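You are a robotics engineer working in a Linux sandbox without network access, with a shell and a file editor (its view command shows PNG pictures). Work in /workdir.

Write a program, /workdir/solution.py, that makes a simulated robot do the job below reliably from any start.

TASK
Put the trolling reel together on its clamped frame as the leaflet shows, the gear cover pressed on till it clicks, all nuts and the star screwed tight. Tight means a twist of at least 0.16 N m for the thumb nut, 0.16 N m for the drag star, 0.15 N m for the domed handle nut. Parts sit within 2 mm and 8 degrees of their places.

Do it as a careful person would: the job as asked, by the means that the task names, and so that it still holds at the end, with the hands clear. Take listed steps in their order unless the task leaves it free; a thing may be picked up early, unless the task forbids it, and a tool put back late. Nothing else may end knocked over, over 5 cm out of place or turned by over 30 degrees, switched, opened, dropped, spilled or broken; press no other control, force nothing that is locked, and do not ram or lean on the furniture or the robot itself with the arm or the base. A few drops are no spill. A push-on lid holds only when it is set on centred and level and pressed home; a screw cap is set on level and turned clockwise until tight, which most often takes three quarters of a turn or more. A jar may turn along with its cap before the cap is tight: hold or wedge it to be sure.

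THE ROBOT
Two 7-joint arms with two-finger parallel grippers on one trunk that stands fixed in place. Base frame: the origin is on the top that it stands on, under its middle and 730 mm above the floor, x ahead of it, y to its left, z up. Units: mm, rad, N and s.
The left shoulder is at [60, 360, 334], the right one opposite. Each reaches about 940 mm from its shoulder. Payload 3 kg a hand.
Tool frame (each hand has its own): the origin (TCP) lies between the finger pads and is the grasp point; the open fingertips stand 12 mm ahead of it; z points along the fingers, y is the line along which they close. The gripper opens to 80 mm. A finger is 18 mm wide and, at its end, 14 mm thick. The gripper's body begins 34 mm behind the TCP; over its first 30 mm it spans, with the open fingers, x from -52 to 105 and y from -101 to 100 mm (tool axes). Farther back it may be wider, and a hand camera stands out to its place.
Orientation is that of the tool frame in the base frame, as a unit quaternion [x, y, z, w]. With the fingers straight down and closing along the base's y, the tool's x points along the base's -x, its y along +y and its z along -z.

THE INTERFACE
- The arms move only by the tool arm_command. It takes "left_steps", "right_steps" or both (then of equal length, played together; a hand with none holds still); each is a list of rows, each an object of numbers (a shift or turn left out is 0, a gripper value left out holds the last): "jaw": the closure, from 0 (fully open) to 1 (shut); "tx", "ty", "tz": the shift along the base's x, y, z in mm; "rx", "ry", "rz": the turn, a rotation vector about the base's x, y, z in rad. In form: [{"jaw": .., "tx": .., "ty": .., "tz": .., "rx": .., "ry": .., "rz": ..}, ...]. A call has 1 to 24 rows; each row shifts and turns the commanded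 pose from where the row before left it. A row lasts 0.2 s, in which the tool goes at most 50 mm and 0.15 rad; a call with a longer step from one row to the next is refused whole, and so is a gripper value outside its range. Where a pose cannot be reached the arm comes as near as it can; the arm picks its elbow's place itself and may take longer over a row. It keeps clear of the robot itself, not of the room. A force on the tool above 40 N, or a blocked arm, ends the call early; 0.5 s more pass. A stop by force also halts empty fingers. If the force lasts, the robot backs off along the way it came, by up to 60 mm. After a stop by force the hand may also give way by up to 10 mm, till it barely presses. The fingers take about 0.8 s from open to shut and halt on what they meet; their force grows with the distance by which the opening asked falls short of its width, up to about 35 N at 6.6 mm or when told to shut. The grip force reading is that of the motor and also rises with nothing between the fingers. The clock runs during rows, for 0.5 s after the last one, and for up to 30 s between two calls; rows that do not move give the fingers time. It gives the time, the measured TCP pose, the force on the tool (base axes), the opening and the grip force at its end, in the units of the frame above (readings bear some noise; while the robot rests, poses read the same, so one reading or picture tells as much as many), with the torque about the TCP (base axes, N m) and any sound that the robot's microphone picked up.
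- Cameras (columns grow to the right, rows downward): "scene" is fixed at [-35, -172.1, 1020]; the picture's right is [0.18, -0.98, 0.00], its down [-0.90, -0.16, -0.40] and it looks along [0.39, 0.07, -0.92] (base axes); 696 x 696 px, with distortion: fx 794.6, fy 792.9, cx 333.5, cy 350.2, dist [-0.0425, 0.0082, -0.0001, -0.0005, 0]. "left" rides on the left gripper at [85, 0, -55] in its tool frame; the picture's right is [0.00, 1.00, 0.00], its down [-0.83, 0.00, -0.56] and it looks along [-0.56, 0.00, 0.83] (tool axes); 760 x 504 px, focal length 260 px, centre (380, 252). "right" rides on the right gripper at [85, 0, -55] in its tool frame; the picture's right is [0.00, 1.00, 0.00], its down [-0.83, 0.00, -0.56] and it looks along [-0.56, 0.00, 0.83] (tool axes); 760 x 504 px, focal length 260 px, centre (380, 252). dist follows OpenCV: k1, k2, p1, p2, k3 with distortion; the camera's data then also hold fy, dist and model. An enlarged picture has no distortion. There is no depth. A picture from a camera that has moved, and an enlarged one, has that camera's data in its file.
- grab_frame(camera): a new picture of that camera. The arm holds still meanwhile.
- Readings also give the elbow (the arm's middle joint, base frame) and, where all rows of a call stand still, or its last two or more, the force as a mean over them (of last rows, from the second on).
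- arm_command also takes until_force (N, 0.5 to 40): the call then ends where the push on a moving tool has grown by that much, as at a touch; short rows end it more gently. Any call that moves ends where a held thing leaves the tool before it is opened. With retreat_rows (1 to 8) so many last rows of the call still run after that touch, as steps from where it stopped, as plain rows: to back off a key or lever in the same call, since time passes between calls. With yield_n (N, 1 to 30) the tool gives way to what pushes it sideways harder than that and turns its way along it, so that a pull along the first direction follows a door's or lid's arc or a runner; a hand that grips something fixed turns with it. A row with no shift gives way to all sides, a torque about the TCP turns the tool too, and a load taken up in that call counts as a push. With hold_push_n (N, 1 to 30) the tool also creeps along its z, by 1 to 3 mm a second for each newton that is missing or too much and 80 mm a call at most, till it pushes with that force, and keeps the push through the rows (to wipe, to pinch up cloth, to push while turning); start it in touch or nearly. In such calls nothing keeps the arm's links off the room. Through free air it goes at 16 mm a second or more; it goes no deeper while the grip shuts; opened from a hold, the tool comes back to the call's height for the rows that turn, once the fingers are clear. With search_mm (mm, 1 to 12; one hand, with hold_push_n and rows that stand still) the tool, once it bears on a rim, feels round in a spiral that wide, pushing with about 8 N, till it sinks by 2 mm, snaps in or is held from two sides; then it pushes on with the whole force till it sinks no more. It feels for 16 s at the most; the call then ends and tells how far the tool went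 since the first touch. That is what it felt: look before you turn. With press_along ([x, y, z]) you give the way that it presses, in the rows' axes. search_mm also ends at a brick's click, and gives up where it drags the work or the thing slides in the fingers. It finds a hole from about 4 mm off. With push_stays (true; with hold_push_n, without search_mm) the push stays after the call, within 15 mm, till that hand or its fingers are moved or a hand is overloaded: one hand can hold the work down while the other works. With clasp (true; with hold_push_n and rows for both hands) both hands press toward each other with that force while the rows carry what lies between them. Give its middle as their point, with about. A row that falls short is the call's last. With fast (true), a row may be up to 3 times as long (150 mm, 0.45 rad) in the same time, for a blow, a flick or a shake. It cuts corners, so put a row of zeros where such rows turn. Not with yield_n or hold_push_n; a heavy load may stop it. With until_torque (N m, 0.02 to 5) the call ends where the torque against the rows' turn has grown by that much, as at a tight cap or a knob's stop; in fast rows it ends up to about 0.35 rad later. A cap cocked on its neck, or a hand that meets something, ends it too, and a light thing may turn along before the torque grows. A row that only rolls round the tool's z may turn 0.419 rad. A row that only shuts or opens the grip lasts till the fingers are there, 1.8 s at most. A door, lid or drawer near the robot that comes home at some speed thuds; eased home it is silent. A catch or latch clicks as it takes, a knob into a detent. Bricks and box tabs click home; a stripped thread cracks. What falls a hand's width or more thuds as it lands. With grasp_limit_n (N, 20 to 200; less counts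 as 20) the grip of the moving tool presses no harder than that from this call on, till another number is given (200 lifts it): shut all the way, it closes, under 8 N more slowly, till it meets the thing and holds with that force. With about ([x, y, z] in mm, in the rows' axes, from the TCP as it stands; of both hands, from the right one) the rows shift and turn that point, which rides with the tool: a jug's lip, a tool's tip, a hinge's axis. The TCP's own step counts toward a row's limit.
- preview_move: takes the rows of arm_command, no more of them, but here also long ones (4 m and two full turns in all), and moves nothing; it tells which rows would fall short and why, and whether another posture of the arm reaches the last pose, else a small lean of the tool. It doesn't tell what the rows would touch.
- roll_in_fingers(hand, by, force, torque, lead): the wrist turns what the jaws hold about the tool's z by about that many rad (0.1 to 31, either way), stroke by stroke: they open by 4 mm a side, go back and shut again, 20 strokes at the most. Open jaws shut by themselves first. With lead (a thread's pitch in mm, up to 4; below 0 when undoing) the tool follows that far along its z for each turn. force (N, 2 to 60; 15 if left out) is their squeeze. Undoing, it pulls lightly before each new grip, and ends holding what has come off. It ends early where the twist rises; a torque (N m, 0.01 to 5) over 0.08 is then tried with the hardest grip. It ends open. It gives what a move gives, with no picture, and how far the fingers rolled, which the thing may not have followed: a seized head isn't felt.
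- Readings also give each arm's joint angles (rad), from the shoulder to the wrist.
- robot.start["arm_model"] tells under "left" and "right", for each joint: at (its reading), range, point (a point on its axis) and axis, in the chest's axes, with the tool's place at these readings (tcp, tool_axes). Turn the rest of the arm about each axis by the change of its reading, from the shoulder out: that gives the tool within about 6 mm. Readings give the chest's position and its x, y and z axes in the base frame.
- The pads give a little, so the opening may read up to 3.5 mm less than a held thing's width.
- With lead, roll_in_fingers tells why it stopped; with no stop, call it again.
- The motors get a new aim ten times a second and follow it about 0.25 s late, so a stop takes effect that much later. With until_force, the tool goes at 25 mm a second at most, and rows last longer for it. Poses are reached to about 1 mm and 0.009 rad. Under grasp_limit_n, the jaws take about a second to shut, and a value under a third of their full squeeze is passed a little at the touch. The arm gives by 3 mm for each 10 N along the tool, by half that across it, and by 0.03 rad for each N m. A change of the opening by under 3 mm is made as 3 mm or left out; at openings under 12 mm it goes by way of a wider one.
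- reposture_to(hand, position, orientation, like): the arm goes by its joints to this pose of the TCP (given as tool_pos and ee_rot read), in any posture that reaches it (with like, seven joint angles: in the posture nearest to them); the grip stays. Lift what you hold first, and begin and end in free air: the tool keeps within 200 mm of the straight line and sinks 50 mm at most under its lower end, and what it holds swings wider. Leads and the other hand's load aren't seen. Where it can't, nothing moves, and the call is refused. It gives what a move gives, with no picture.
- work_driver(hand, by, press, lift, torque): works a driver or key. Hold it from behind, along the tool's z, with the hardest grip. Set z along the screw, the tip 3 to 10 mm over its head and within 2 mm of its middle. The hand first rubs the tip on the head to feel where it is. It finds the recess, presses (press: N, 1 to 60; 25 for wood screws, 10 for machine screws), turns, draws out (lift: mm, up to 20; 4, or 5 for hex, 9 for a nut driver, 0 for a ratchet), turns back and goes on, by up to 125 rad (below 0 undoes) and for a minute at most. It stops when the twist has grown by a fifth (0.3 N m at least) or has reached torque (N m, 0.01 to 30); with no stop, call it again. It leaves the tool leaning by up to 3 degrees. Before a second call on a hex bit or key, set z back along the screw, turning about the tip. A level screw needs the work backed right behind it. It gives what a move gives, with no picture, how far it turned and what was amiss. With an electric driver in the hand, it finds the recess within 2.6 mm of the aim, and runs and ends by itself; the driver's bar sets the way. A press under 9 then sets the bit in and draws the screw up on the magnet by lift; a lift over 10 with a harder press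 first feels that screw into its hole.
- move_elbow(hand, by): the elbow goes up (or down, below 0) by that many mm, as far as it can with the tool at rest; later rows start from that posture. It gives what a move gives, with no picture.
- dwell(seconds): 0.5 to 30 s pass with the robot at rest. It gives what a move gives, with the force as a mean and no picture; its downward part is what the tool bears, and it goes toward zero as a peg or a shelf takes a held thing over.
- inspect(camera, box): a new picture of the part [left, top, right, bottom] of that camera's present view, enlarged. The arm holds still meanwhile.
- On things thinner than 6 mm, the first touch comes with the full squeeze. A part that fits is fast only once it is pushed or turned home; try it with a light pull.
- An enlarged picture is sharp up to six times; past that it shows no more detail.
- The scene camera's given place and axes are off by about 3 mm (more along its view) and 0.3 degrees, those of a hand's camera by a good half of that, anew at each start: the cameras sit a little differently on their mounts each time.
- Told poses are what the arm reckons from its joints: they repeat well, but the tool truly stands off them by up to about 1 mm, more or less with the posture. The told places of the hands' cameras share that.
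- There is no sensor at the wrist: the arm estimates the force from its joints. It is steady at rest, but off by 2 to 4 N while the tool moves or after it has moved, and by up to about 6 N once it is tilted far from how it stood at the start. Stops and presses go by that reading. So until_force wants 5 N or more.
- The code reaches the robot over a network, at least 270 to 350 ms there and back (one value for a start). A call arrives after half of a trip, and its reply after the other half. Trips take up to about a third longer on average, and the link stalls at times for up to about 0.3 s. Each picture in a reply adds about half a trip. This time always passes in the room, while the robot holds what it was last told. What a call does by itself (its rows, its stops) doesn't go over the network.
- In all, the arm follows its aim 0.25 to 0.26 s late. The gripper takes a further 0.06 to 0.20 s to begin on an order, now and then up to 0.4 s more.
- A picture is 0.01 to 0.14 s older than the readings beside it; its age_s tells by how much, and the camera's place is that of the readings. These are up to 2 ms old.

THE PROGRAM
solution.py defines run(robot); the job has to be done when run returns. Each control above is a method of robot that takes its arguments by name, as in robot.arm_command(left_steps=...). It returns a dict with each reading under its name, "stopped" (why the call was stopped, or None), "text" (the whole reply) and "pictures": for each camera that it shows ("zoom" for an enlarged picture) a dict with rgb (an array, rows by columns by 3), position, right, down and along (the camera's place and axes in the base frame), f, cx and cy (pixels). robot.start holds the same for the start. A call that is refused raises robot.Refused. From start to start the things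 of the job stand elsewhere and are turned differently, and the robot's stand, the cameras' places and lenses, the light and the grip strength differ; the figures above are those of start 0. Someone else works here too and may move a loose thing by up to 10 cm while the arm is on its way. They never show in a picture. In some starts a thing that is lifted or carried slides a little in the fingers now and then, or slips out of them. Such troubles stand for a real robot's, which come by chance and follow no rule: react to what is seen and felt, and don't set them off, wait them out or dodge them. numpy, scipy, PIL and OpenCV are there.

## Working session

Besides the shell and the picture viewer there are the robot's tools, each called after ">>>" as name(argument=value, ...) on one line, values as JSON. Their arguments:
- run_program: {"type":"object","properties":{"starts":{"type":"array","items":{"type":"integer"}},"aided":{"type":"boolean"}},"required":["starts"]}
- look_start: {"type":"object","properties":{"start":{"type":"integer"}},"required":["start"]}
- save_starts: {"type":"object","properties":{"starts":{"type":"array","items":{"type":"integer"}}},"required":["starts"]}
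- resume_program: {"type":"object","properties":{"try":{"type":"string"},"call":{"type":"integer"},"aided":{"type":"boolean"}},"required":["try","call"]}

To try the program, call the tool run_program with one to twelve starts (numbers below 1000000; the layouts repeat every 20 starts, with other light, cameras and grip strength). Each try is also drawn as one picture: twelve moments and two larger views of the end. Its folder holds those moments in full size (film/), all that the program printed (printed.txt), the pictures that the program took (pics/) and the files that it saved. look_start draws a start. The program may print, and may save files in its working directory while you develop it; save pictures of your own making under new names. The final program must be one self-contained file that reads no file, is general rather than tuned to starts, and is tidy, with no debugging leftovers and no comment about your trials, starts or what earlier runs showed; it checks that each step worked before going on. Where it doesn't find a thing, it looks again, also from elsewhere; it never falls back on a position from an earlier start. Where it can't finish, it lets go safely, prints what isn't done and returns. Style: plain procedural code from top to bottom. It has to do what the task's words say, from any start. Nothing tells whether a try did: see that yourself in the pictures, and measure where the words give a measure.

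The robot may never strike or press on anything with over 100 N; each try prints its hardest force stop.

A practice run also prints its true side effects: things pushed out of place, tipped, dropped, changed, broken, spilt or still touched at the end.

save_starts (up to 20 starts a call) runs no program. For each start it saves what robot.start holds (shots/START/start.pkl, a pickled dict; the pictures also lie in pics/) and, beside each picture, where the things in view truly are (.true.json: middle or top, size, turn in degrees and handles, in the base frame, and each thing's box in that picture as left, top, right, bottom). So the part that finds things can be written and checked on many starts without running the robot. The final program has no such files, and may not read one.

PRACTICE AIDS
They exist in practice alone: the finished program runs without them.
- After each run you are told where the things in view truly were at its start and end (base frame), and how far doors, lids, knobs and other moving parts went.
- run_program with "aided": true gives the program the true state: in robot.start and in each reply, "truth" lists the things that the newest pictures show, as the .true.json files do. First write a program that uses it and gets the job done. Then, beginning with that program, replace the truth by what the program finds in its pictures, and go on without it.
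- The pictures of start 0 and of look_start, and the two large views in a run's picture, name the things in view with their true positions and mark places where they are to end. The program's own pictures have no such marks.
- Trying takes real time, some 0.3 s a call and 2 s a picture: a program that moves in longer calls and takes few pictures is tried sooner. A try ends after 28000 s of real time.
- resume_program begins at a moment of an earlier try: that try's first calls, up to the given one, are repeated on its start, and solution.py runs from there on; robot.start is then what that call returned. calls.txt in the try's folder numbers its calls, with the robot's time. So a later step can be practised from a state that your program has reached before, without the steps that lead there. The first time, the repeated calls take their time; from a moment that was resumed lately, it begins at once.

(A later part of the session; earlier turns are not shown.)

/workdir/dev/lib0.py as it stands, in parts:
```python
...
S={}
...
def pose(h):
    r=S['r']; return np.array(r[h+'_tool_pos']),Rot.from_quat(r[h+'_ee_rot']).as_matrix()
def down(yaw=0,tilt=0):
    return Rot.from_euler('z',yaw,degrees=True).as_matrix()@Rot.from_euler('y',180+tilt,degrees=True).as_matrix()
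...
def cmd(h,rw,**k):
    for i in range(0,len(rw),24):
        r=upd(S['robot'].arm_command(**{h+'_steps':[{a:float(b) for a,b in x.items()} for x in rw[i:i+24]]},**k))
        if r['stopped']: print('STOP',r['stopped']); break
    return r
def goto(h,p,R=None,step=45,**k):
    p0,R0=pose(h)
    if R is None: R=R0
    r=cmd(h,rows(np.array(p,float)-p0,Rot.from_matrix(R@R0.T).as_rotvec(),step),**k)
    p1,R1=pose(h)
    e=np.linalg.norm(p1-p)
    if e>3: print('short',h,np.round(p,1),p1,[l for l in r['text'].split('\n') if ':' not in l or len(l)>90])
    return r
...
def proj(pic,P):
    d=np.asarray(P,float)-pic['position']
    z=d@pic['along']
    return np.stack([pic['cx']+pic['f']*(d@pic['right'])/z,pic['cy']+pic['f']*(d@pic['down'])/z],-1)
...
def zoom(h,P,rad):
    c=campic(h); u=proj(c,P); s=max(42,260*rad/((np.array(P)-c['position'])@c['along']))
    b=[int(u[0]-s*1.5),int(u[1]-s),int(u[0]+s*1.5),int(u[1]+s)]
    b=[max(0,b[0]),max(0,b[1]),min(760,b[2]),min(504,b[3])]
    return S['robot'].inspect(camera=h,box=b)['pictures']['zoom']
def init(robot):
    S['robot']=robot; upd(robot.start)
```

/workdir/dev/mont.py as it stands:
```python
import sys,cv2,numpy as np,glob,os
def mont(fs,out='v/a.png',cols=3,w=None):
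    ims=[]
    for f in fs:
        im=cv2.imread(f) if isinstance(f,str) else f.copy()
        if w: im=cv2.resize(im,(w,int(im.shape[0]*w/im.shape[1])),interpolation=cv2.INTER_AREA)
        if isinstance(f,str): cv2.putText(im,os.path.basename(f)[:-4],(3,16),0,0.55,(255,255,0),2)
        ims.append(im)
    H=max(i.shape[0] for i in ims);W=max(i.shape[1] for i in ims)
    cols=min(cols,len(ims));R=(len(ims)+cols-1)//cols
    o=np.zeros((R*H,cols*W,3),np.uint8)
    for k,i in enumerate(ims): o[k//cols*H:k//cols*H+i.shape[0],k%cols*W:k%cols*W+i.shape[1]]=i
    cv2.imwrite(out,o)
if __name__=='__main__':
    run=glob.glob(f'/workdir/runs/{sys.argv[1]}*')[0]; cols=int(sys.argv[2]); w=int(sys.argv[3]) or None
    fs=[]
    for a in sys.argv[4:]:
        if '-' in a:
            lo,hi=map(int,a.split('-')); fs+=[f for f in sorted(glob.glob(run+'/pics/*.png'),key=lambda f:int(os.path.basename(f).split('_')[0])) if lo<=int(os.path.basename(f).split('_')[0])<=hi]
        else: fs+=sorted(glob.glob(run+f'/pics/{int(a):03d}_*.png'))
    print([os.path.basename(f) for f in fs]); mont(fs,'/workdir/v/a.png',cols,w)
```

View /workdir/v/a.png

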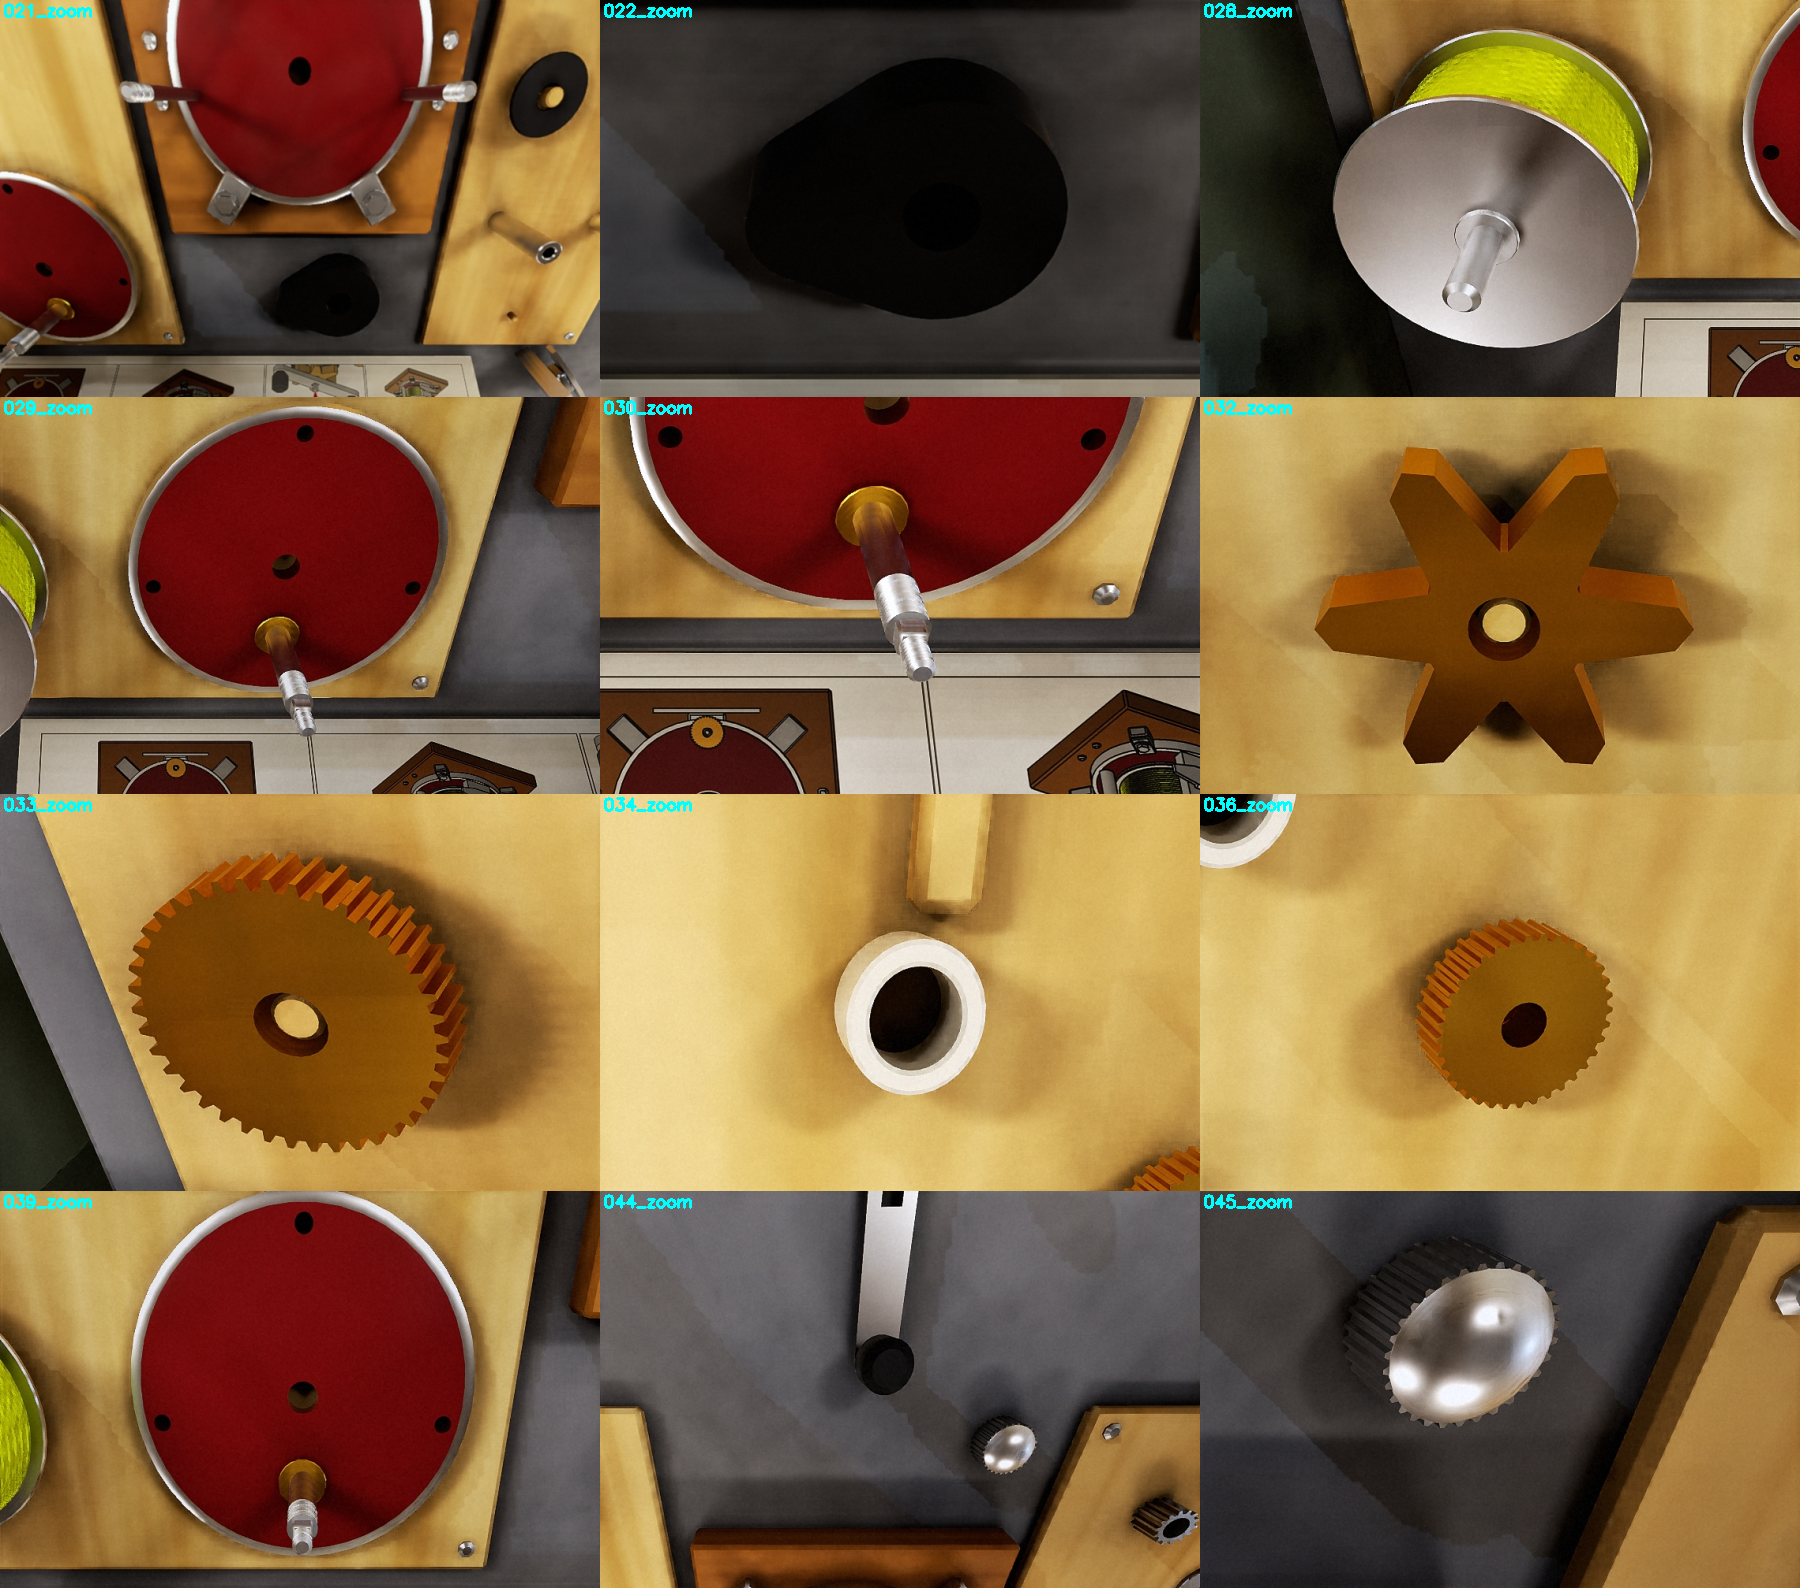

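```bash
cd /workdir; cat shots/16/pics/000_scene.json; cat > dev/e2.py <<'E'
def szoom(P,rad):
    c=S['robot'].start['pictures']['scene']; u=proj(c,P); s=max(58,c['f']*rad/((np.array(P)-c['position'])@c['along']))
    b=[int(u[0]-s),int(u[1]-s),int(u[0]+s),int(u[1]+s)]
    b=[max(0,b[0]),max(0,b[1]),min(696,b[2]),min(696,b[3])]
    return S['robot'].inspect(camera='scene',box=b)['pictures']['zoom']
def jaw(h,w,**k):
    r=cmd(h,[dict(jaw=1-w/80)],**k); print('jaw',w,r[h+'_grip_width'],r[h+'_grip_force'],r['clock']); return r
def run(robot):
    init(robot)
    h='right'
    szoom([350,-25,60],70);szoom([465,-210,45],40)
    SH=np.array([380,-380,290.])
    goto(h,SH,down(0));szoom(SH+[0,0,60],150);print(pose(h))
    goto(h,SH,down(-60));szoom(SH+[0,0,60],150);szoom(SH+[0,0,10],50);print(pose(h))
    jaw(h,10);szoom(SH+[0,0,10],50)
    goto(h,SH,down(30));szoom(SH+[0,0,60],150);szoom(SH+[0,0,10],50);print(pose(h))
    for name,p,yaw,w in (('spool',[450,-330,93],0,30),('plate',[465,-210,55],0,30),('cover',[167,13,14],-17,76),('handle',[219,-246,22],-25,40),('dome',[216,-95,13],0,40),('nut',[460,-64,13],0,40)):
        print(name)
        goto(h,[p[0],p[1],220],down(yaw));jaw(h,w)
        goto(h,[p[0],p[1],p[2]+25]);r=goto(h,p,until_force=10);print(pose(h)[0],r[h+'_ft_force'])
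        r=jaw(h,0)
        goto(h,[p[0],p[1],220]);robot.grab_frame(camera=h)
        goto(h,SH,down(-60));r=robot.dwell(seconds=0.5);print(pose(h),r[h+'_ft_force'],r[h+'_torque'],r[h+'_grip_width']);szoom(SH+[0,0,-25 if name in('spool','plate') else 0],70 if name in('spool','plate') else 30)
        goto(h,SH,Rot.from_rotvec(np.array([-.81,.58,0])*0.9).as_matrix()@down(30));szoom(SH+pose(h)[1][:,2]*(30 if name in('spool','plate') else 0),70 if name in('spool','plate') else 30)
        goto(h,[p[0],p[1],220],down(yaw));goto(h,[p[0],p[1],p[2]+25]);goto(h,p,until_force=10);jaw(h,w);goto(h,[p[0],p[1],220])
E
cat dev/lib0.py dev/e2.py > solution.py
```

```text
{"position": [38.5, -858.8, 411.6], "right": [0.8995, -0.437, 0.0], "down": [-0.1309, -0.2695, -0.9541], "along": [0.4169, 0.8581, -0.2996], "f": 880.4, "cx": 333.5, "cy": 350.2, "fy": 878.5, "dist": [-0.0425, 0.0082, -0.0001, -0.0005, 0], "model": "radial", "age_s": 0.089}
```

>>> run_program(starts=[16])

```text
start 16: the program ran to its end; ended at 180 s after 114 calls; force stops 0; side effects: none; picture: runs/004_start16/film.png
truly, at the start (base frame, mm): reel pillar middle [415.0, 100.0, 36.0], turned -90.0 degrees; reel pillar middle [415.0, 165.0, 36.0], turned -90.0 degrees; reel foot middle [280.0, 143.0, 36.0], turned -96.0 degrees; wound reel spool middle [450.0, -330.0, 56.0], turned -90.0 degrees; reel head plate middle [437.0, -210.0, 43.0], turned -90.0 degrees; small pinion middle [316.0, 212.0, 7.0], turned 22.0 degrees; main gear middle [330.0, -347.0, 19.0], turned -90.0 degrees; black drag washer middle [350.0, 100.0, 19.0], turned -90.0 degrees; steel washer middle [350.0, 165.0, 18.0], turned -90.0 degrees; white spacer sleeve middle [348.0, -115.0, 15.0], turned -178.0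 degrees; reel handle middle [219.0, -246.0, 23.0], turned -25.0 degrees; thumb nut middle [293.0, 272.0, 15.0], turned 159.0 degrees; thumb nut middle [460.0, -64.0, 7.0], turned 64.0 degrees; gear cover middle [167.0, 13.0, 12.0], turned -17.0 degrees; drag star middle [330.0, -260.0, 19.0], turned -90.0 degrees; domed handle nut middle [216.0, -95.0, 9.0], turned -57.0 degrees
truly, at the end (base frame, mm): reel pillar middle [415.0, 100.0, 36.0], turned -90.0 degrees; reel pillar middle [415.0, 165.0, 36.0], turned -90.0 degrees; reel foot middle [280.0, 143.0, 36.0], turned -96.0 degrees; wound reel spool middle [450.0, -330.0, 56.0], turned -90.0 degrees; reel head plate middle [436.0, -210.0, 43.0], turned -91.0 degrees; small pinion middle [316.0, 212.0, 7.0], turned 22.0 degrees; main gear middle [330.0, -347.0, 19.0], turned -90.0 degrees; black drag washer middle [350.0, 100.0, 19.0], turned -90.0 degrees; steel washer middle [350.0, 165.0, 18.0], turned -90.0 degrees; white spacer sleeve middle [348.0, -115.0, 15.0], turned -178.0 degrees; reel handle middle [219.0, -246.0, 23.0], turned -25.0 degrees; thumb nut middle [293.0, 272.0, 15.0], turned 159.0 degrees; thumb nut middle [460.0, -64.0, 7.0], turned 67.0 degrees; gear cover middle [167.0, 13.0, 12.0], turned -17.0 degrees; drag star middle [330.0, -260.0, 19.0], turned -90.0 degrees; domed handle nut middle [216.0, -95.0, 9.0], turned -56.0 degrees
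4],
       [ 8.64668514e-01,  5.02339883e-01,  1.73280263e-03],
       [ 9.97310858e-04,  1.73280263e-03, -9.99998001e-01]])) [-0.5, -1.1, -1.4] [-0.03, 0.03, 0.04] 0.0
short right [ 219 -246  220] [ 239.1 -261.9  227.6] ['right hand out of reach, approached as far as the arm can: row 9 (row 9: joint 2, 4 at its end (1 is at the shoulder); short by 5.0 mm and 0.017 rad)']
short right [ 219 -246   47] [ 239.6 -260.9  225.4] ['right hand out of reach, approached as far as the arm can: row 1 (row 1: joint 2, 4 at its end (1 is at the shoulder); short by 34.0 mm and 0.0 rad)']
short right [ 219 -246   22] [ 240.2 -260.2  222.2] ['right hand out of reach, approached as far as the arm can: row 1 (row 1: joint 2, 4 at its end (1 is at the shoulder); short by 38.0 mm and 0.0 rad)']
jaw 40 40.0 0.1 121.3
short right [ 219 -246  220] [ 235.6 -254.3  223. ] ['right hand out of reach, approached as far as the arm can: row 1 (row 1: joint 2, 4 at its end (1 is at the shoulder); short by 18.0 mm and 0.0 rad)']
dome
jaw 40 40.0 0.2 124.9
STOP stopped in row 1 (right hand): the force on the tool changed by as much as was asked; the commanded pose now lies on the row's line, as far along as the tool got
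short right [216 -95  13] [215.5 -94.9  20.5] ["stopped in row 1 (right hand): the force on the tool changed by as much as was asked; the commanded pose now lies on the row's line, as far along as the tool got"]
[215.5 -94.9  20.5] [1.0, -2.1, 1.3]
jaw 0 20.9 27.7 130.4
(array([ 380.4, -378.6,  289.2]), array([[-5.01472528e-01,  8.65162038e-01, -4.46663637e-03],
       [ 8.65170047e-01,  5.01478535e-01,  2.64274317e-04],
       [ 2.46856237e-03, -3.73187368e-03, -9.99989990e-01]])) [1.8, -3.1, -1.0] [0.21, 0.18, 0.08] 20.9
STOP stopped in row 1 (right hand): the force on the tool changed by as much as was asked; the commanded pose now lies on the row's line, as far along as the tool got
short right [216 -95  13] [216.9 -95.7  20.3] ["stopped in row 1 (right hand): the force on the tool changed by as much as was asked; the commanded pose now lies on the row's line, as far along as the tool got"]
jaw 40 39.9 0.1 150.5
nut
jaw 40 39.9 0.0 155.4
[460.4 -63.9  13.1] [1.2, -1.5, 0.6]
jaw 0 21.3 27.4 160.4
(array([ 380. , -379.5,  290.1]), array([[-5.02335877e-01,  8.64661061e-01,  4.46289829e-03],
       [ 8.64669055e-01,  5.02341872e-01, -2.61818036e-04],
       [-2.46828454e-03,  3.72740945e-03, -9.99990007e-01]])) [0.9, -0.9, -0.5] [0.0, 0.06, 0.02] 21.2
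jaw 40 40.2 0.1 178.0
```

```bash
cd /workdir; head -c 5000 runs/004_start16/printed.txt | cut -c1-260; ls runs/004_start16/pics | grep png | tr '\n' ' '; python3 - <<'E'
import sys,glob;sys.path.insert(0,'dev')
from mont import mont
fs=sorted(glob.glob('runs/004_start16/pics/*zoom.png'))
mont(fs[:9],cols=3,w=640)
E
```

```text
(array([ 379.8, -379.4,  289.9]), array([[-0.99999   , -0.00200798, -0.00399596],
       [-0.00199198,  0.99999   , -0.00400396],
       [ 0.00400396, -0.00399596, -0.999984  ]]))
(array([ 380.6, -380.6,  290.1]), array([[-4.93709512e-01,  8.69581051e-01,  8.92824091e-03],
       [ 8.69613066e-01,  4.93733523e-01, -5.68269928e-04],
       [-4.90232861e-03,  7.48355469e-03, -9.99959981e-01]]))
jaw 10 9.6 0.1 7.7
(array([ 379.2, -379.3,  289.7]), array([[-8.63667520e-01, -5.04053130e-01,  2.97593138e-03],
       [-5.04061136e-01,  8.63661516e-01, -3.34016777e-03],
       [-8.86575387e-04, -4.38484576e-03, -9.99989994e-01]]))
spool
jaw 30 29.6 0.1 15.4
[ 450.8 -330.1   92.7] [0.3, -0.6, 0.7]
jaw 0 9.8 28.4 20.2
(array([ 380.2, -380.1,  290.5]), array([[-5.01478535e-01,  8.65170047e-01, -2.64274317e-04],
       [ 8.65162038e-01,  5.01472528e-01, -4.46663637e-03],
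       [-3.73187368e-03, -2.46856237e-03, -9.99989990e-01]])) [0.7, -1.3, -4.0] [0.1, 0.01, 0.06] 9.8
jaw 30 29.6 0.0 37.2
plate
jaw 30 29.6 0.0 42.5
[ 465.9 -210.7   55.5] [0.0, -0.1, -0.5]
jaw 0 9.6 27.7 47.4
(array([ 380.6, -380.3,  291. ]), array([[-0.49998   ,  0.86603464,  0.00200008],
       [ 0.86603464,  0.499972  ,  0.00346414],
       [ 0.00200008,  0.00346414, -0.999992  ]])) [1.1, -2.4, -2.2] [0.19, 0.12, 0.05] 9.6
jaw 30 29.6 0.1 64.9
cover
jaw 76 76.2 0.1 70.7
[167.7  12.8  14.9] [-0.1, -0.1, -0.2]
jaw 0 71.4 28.5 76.7
(array([ 380.2, -379.8,  290.3]), array([[-5.02340380e-01,  8.64669649e-01, -7.35491040e-04],
       [ 8.64665651e-01,  5.02340380e-01,  2.73011076e-03],
       [ 2.73011076e-03,  7.35491040e-04, -9.99996003e-01]])) [0.8, -0.9, -1.2] [0.05, 0.02, 0.01] 71.4
jaw 76 76.4 0.0 96.1
handle
short right [ 219 -246  220] [ 205.9 -176.2  221. ] ['right hand out of reach, approached as far as the arm can: row 5 (row 5: joint 2, 4 at its end (1 is at the shoulder); short by 27.0 mm and 0.017 rad)']
jaw 40 40.4 0.0 102.2
short right [ 219 -246   47] [ 207.2 -177.1  218. ] ['right hand out of reach, approached as far as the arm can: row 1 (row 1: joint 2, 4 at its end (1 is at the shoulder); short by 35.0 mm and 0.0 rad)']
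short right [ 219 -246   22] [ 207.4 -176.7  216.2] ['right hand out of reach, approached as far as the arm can: row 1 (row 1: joint 2, 4 at its end (1 is at the shoulder); short by 40.0 mm and 0.0 rad)']
[ 207.4 -176.7  216.2] [1.0, -0.3, 0.1]
jaw 0 0.0 20.0 105.6
short right [ 219 -246  220] [ 208.8 -178.6  216.1] ['right hand out of reach, approached as far as the arm can: row 1 (row 1: joint 2, 4 at its end (1 is at the shoulder); short by 33.0 mm and 0.0 rad)']
(array([ 380.6, -381.3,  290.8]), array([[-5.02341882e-01,  8.64668514e-01,  9.97310858e-04],
       [ 8.64668514e-01,  5.02339883e-01,  1.73280263e-03],
       [ 9.97310858e-04,  1.73280263e-03, -9.99998001e-01]])) [-0.5, -1.1, -1.4] [-0.03, 0.03, 0.04] 0.0
short right [ 219 -246  220] [ 239.1 -261.9  227.6] ['right hand out of reach, approached as far as the arm can: row 9 (row 9: joint 2, 4 at its end (1 is at the shoulder); short by 5.0 mm and 0.017 rad)']
short right [ 219 -246   47] [ 239.6 -260.9  225.4] ['right hand out of reach, approached as far as the arm can: row 1 (row 1: joint 2, 4 at its end (1 is at the shoulder); short by 34.0 mm and 0.0 rad)']
short right [ 219 -246   22] [ 240.2 -260.2  222.2] ['right hand out of reach, approached as far as the arm can: row 1 (row 1: joint 2, 4 at its end (1 is at the shoulder); short by 38.0 mm and 0.0 rad)']
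jaw 40 40.0 0.1 121.3
short right [ 219 -246  220] [ 235.6 -254.3  223. ] ['right hand out of reach, approached as far as the arm can: row 1 (row 1: joint 2, 4 at its end (1 is at the shoulder); short by 18.0 mm and 0.0 rad)']
dome
jaw 40 40.0 0.2 124.9
STOP stopped in row 1 (right hand): the force on the tool changed by as much as was asked; the commanded pose now lies on the row's line, as far along as the tool got
short right [216 -95  13] [215.5 -94.9  20.5] ["stopped in row 1 (right hand): the force on the tool changed by as much as was asked; the commanded pose now lies on the row's line, as far along as the tool got"]
[215.5 -94.9  20.5] [1.0, -2.1, 1.3]
jaw 0 20.9 27.7 130.4
(array([ 380.4, -378.6,  289.2]), array([[-5.01472528e-01,  8.65162038e-01, -4.46663637e-03],
       [ 8.65170047e-01,  5.01478535e-01,  2.64274317e-04],
       [ 2.46856237e-03, -3.73187368e-03, -9.99989990e-01]])) [1.8, -3.1, -1.0] [0.21, 0.18, 0.08] 20.9
STOP stopped in row 1 (right hand): the force on the tool changed by as much as was asked; the commanded pose now lies on the row's line, as far along as the tool got
short right [216 -95  13] [216.9 -95.7  20.3] ["stopped in row 1 (right hand): the force on the tool changed by as much as was asked; the commanded pose now lies on the row's line, as far along as the tool got"]
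jaw 40 39.9 0.1 150.5
nut
jaw 40 39.9 0.0 155.4
[460.4 -63.9  13.1] [1.2, -1.5, 0.6]
jaw 0 21.3 27.4 160.4
(array([ 380. , -379.5,  290.1]), array([[-5.02335877e-01,  8.64661061e-01,  4.4628982
000_left.png 000_right.png 000_scene.png 001_zoom.png 002_zoom.png 004_zoom.png 007_zoom.png 008_zoom.png 010_zoom.png 013_zoom.png 014_zoom.png 022_right.png 026_zoom.png 029_zoom.png 044_right.png 047_zoom.png 050_zoom.png 065_right.png 069_zoom.png 072_zoom.png 087_right.png 091_zoom.png 093_zoom.png 108_right.png 111_zoom.png 114_zoom.png 128_right.png 132_zoom.png 134_zoom.png 
```

View /workdir/v/a.png

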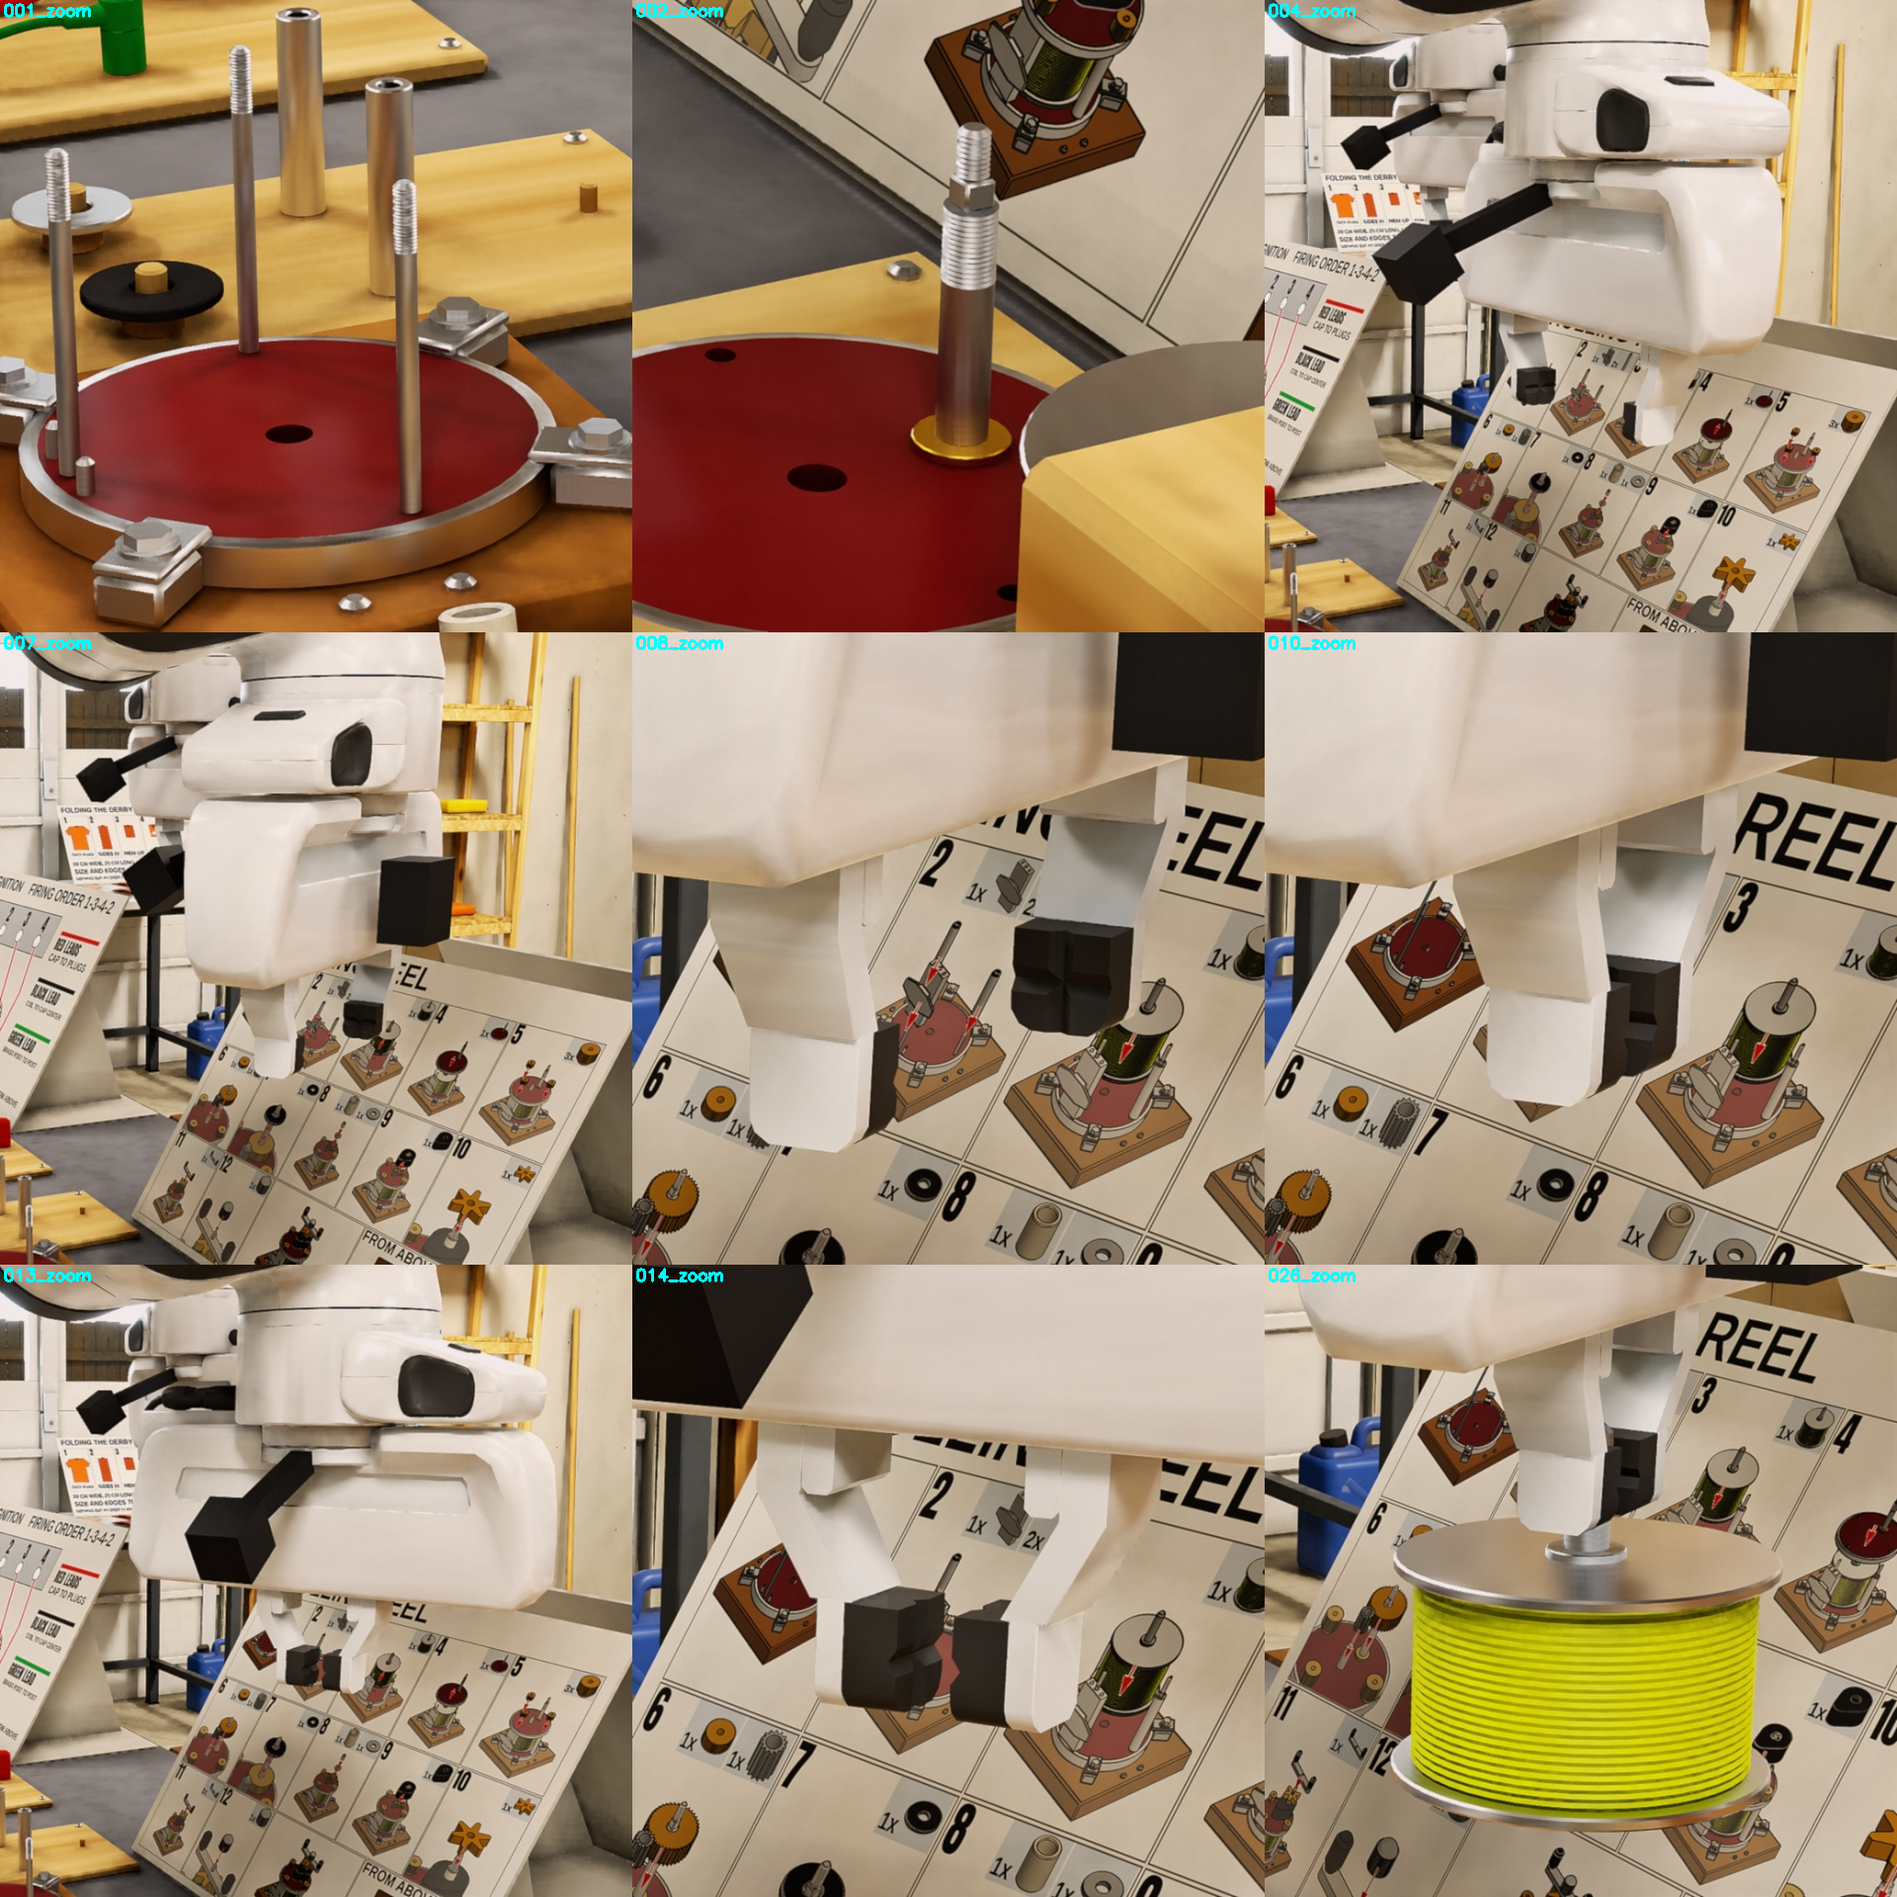

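```bash
cd /workdir; python3 dev/mont.py 004 4 480 29-72 108-134
```

```text
['029_zoom.png', '044_right.png', '047_zoom.png', '050_zoom.png', '065_right.png', '069_zoom.png', '072_zoom.png', '108_right.png', '111_zoom.png', '114_zoom.png', '128_right.png', '132_zoom.png', '134_zoom.png']
```

View /workdir/v/a.png

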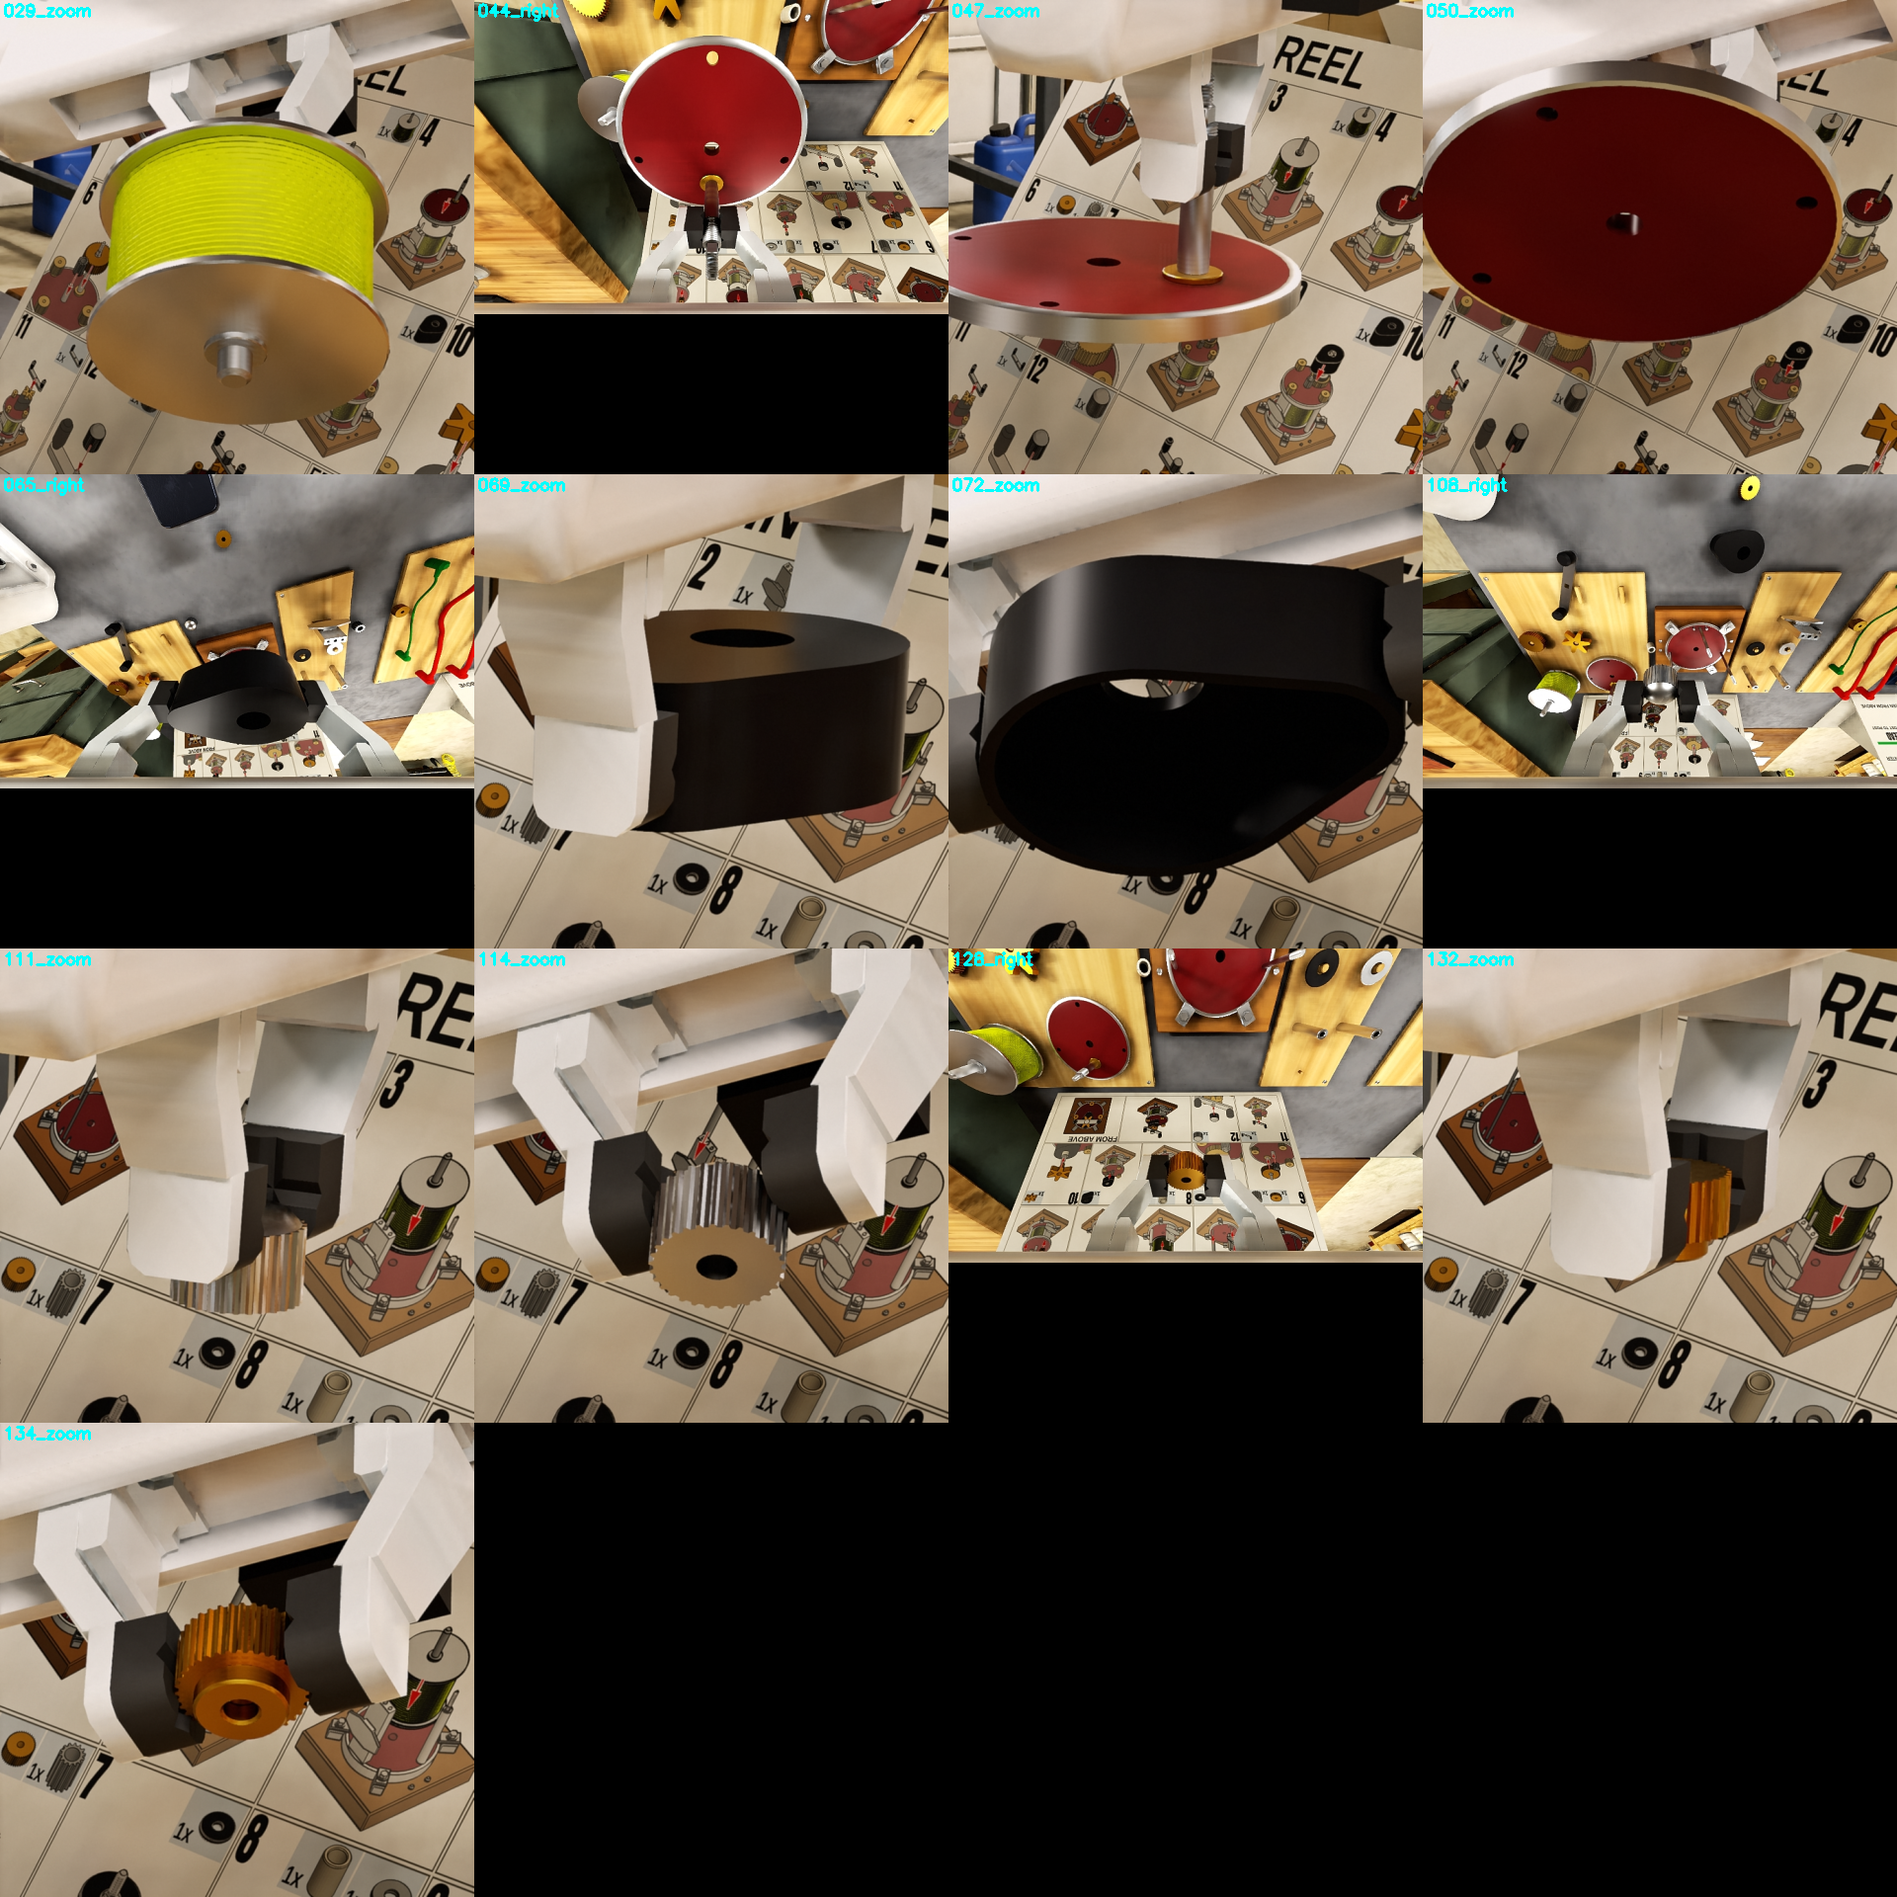

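```bash
cd /workdir; cat > dev/vt.py <<'E'
import numpy as np,cv2,json,glob,pickle,sys
sys.path.insert(0,'/workdir/dev')
from mont import mont
def load(run,n=None,kind='*'):
    f=run if n is None else sorted(glob.glob(f'/workdir/runs/{run}*/pics/{n:03d}_{kind}.png'))[0]
    d=json.load(open(f[:-4]+'.json'))
    for k in('position','right','down','along'): d[k]=np.array(d[k])
    d['rgb']=cv2.imread(f)[...,::-1].copy(); return d
def proj(pic,P):
    d=np.asarray(P,float)-pic['position']
    z=d@pic['along']; x=d@pic['right']/z; y=d@pic['down']/z
    if 'dist' in pic:
        k1,k2,p1,p2,k3=pic['dist']; r=x*x+y*y; g=1+k1*r+k2*r*r
        x,y=x*g+2*p1*x*y+p2*(r+2*x*x),y*g+p1*(r+2*y*y)+2*p2*x*y
    return np.stack([pic['cx']+pic['f']*x,pic['cy']+pic.get('fy',pic['f'])*y],-1)
def rect(pic,O,U,V,ur,vr,res,step=5,gamma=1,grid=True):
    O,U,V=map(lambda a:np.array(a,float),(O,U,V))
    u=np.arange(ur[0],ur[1],res);v=np.arange(vr[1],vr[0],-res)
    P=O+u[None,:,None]*U+v[:,None,None]*V
    m=(proj(pic,P)-0.5).astype(np.float32)
    im=cv2.remap(pic['rgb'],m[...,0],m[...,1],cv2.INTER_CUBIC)[...,::-1]
    im=np.ascontiguousarray((255*(im/255.)**gamma).astype(np.uint8))
    if not grid: return im
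    ov=im.copy()
    for a in np.arange(np.ceil(ur[0]/step)*step,ur[1],step):
        x=int(round((a-ur[0])/res));cv2.line(ov,(x,0),(x,len(v)),(255,255,0),1)
    for a in np.arange(np.ceil(vr[0]/step)*step,vr[1],step):
        y=int(round((vr[1]-a)/res));cv2.line(ov,(0,y),(len(u),y),(255,255,0),1)
    im=cv2.addWeighted(im,.65,ov,.35,0)
    for a in np.arange(np.ceil(ur[0]/step/2)*step*2,ur[1],step*2):
        cv2.putText(im,f'{a:g}',(int((a-ur[0])/res)+1,12),0,.42,(0,255,0),1)
    for a in np.arange(np.ceil(vr[0]/step/2)*step*2,vr[1],step*2):
        cv2.putText(im,f'{a:g}',(1,int((vr[1]-a)/res)-2),0,.42,(0,255,0),1)
    return im
def top(pic,c,z,rad,res=.1,**k): return rect(pic,[c[0],c[1],z],[0,-1,0],[1,0,0],(-rad,rad),(-rad,rad),res,**k)
def side(pic,c,w,zr,res=.1,**k):
    d=np.array([c[0],c[1],0])-pic['position'];d[2]=0;d/=np.linalg.norm(d)
    return rect(pic,[c[0],c[1],0],[d[1],-d[0],0],[0,0,1],(-w,w),zr,res,**k)
def ray(pic,uv):
    d=pic['along']+pic['right']*(uv[0]-pic['cx'])/pic['f']+pic['down']*(uv[1]-pic['cy'])/pic['f'];return d/np.linalg.norm(d)
def tri(obs):
    A=np.zeros((3,3));b=np.zeros(3)
    for p,uv in obs:
        d=ray(p,uv);M=np.eye(3)-np.outer(d,d);A+=M;b+=M@p['position']
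    return np.linalg.solve(A,b)
E
python3 - <<'E'
import sys;sys.path.insert(0,'dev')
from vt import *
# centre hole of the frame in two hand views
a=load('003',18);b=load('003',21)
print(a['rgb'].shape)
def dark(p,uv):
    g=p['rgb'][...,0].astype(float);x,y=map(int,uv);w=g[y-22:y+23,x-22:x+23];m=w<(w.min()+np.median(w))/2
    yy,xx=np.nonzero(m);return (x-22+xx.mean()+.5,y-22+yy.mean()+.5)
s=760/640;s2=760/600
print(tri([(a,dark(a,(321*s,169*s))),(b,dark(b,(300*s2,71*s2)))]))
print(tri([(a,(460*s,266*s)),(b,(470*s2,92*s2))]),tri([(a,(178*s,275*s)),(b,(127*s2,92*s2))]))
p=load('004',1)
ims=[side(p,(376,-70),22,(20,115),.11),side(load('004',2),(465,-210),22,(0,95),.11),side(load('004',26),(380.2,-380.1),50,(200,295),.11)]
cv2.imwrite('v/a.png',np.hstack(ims))
E
```

```text
(504, 760, 3)
[339.80255495 -25.01321061  27.80842215]
[348.40221674  26.10638132  95.37582655] [348.44712171 -75.34972718 100.39988908]
```

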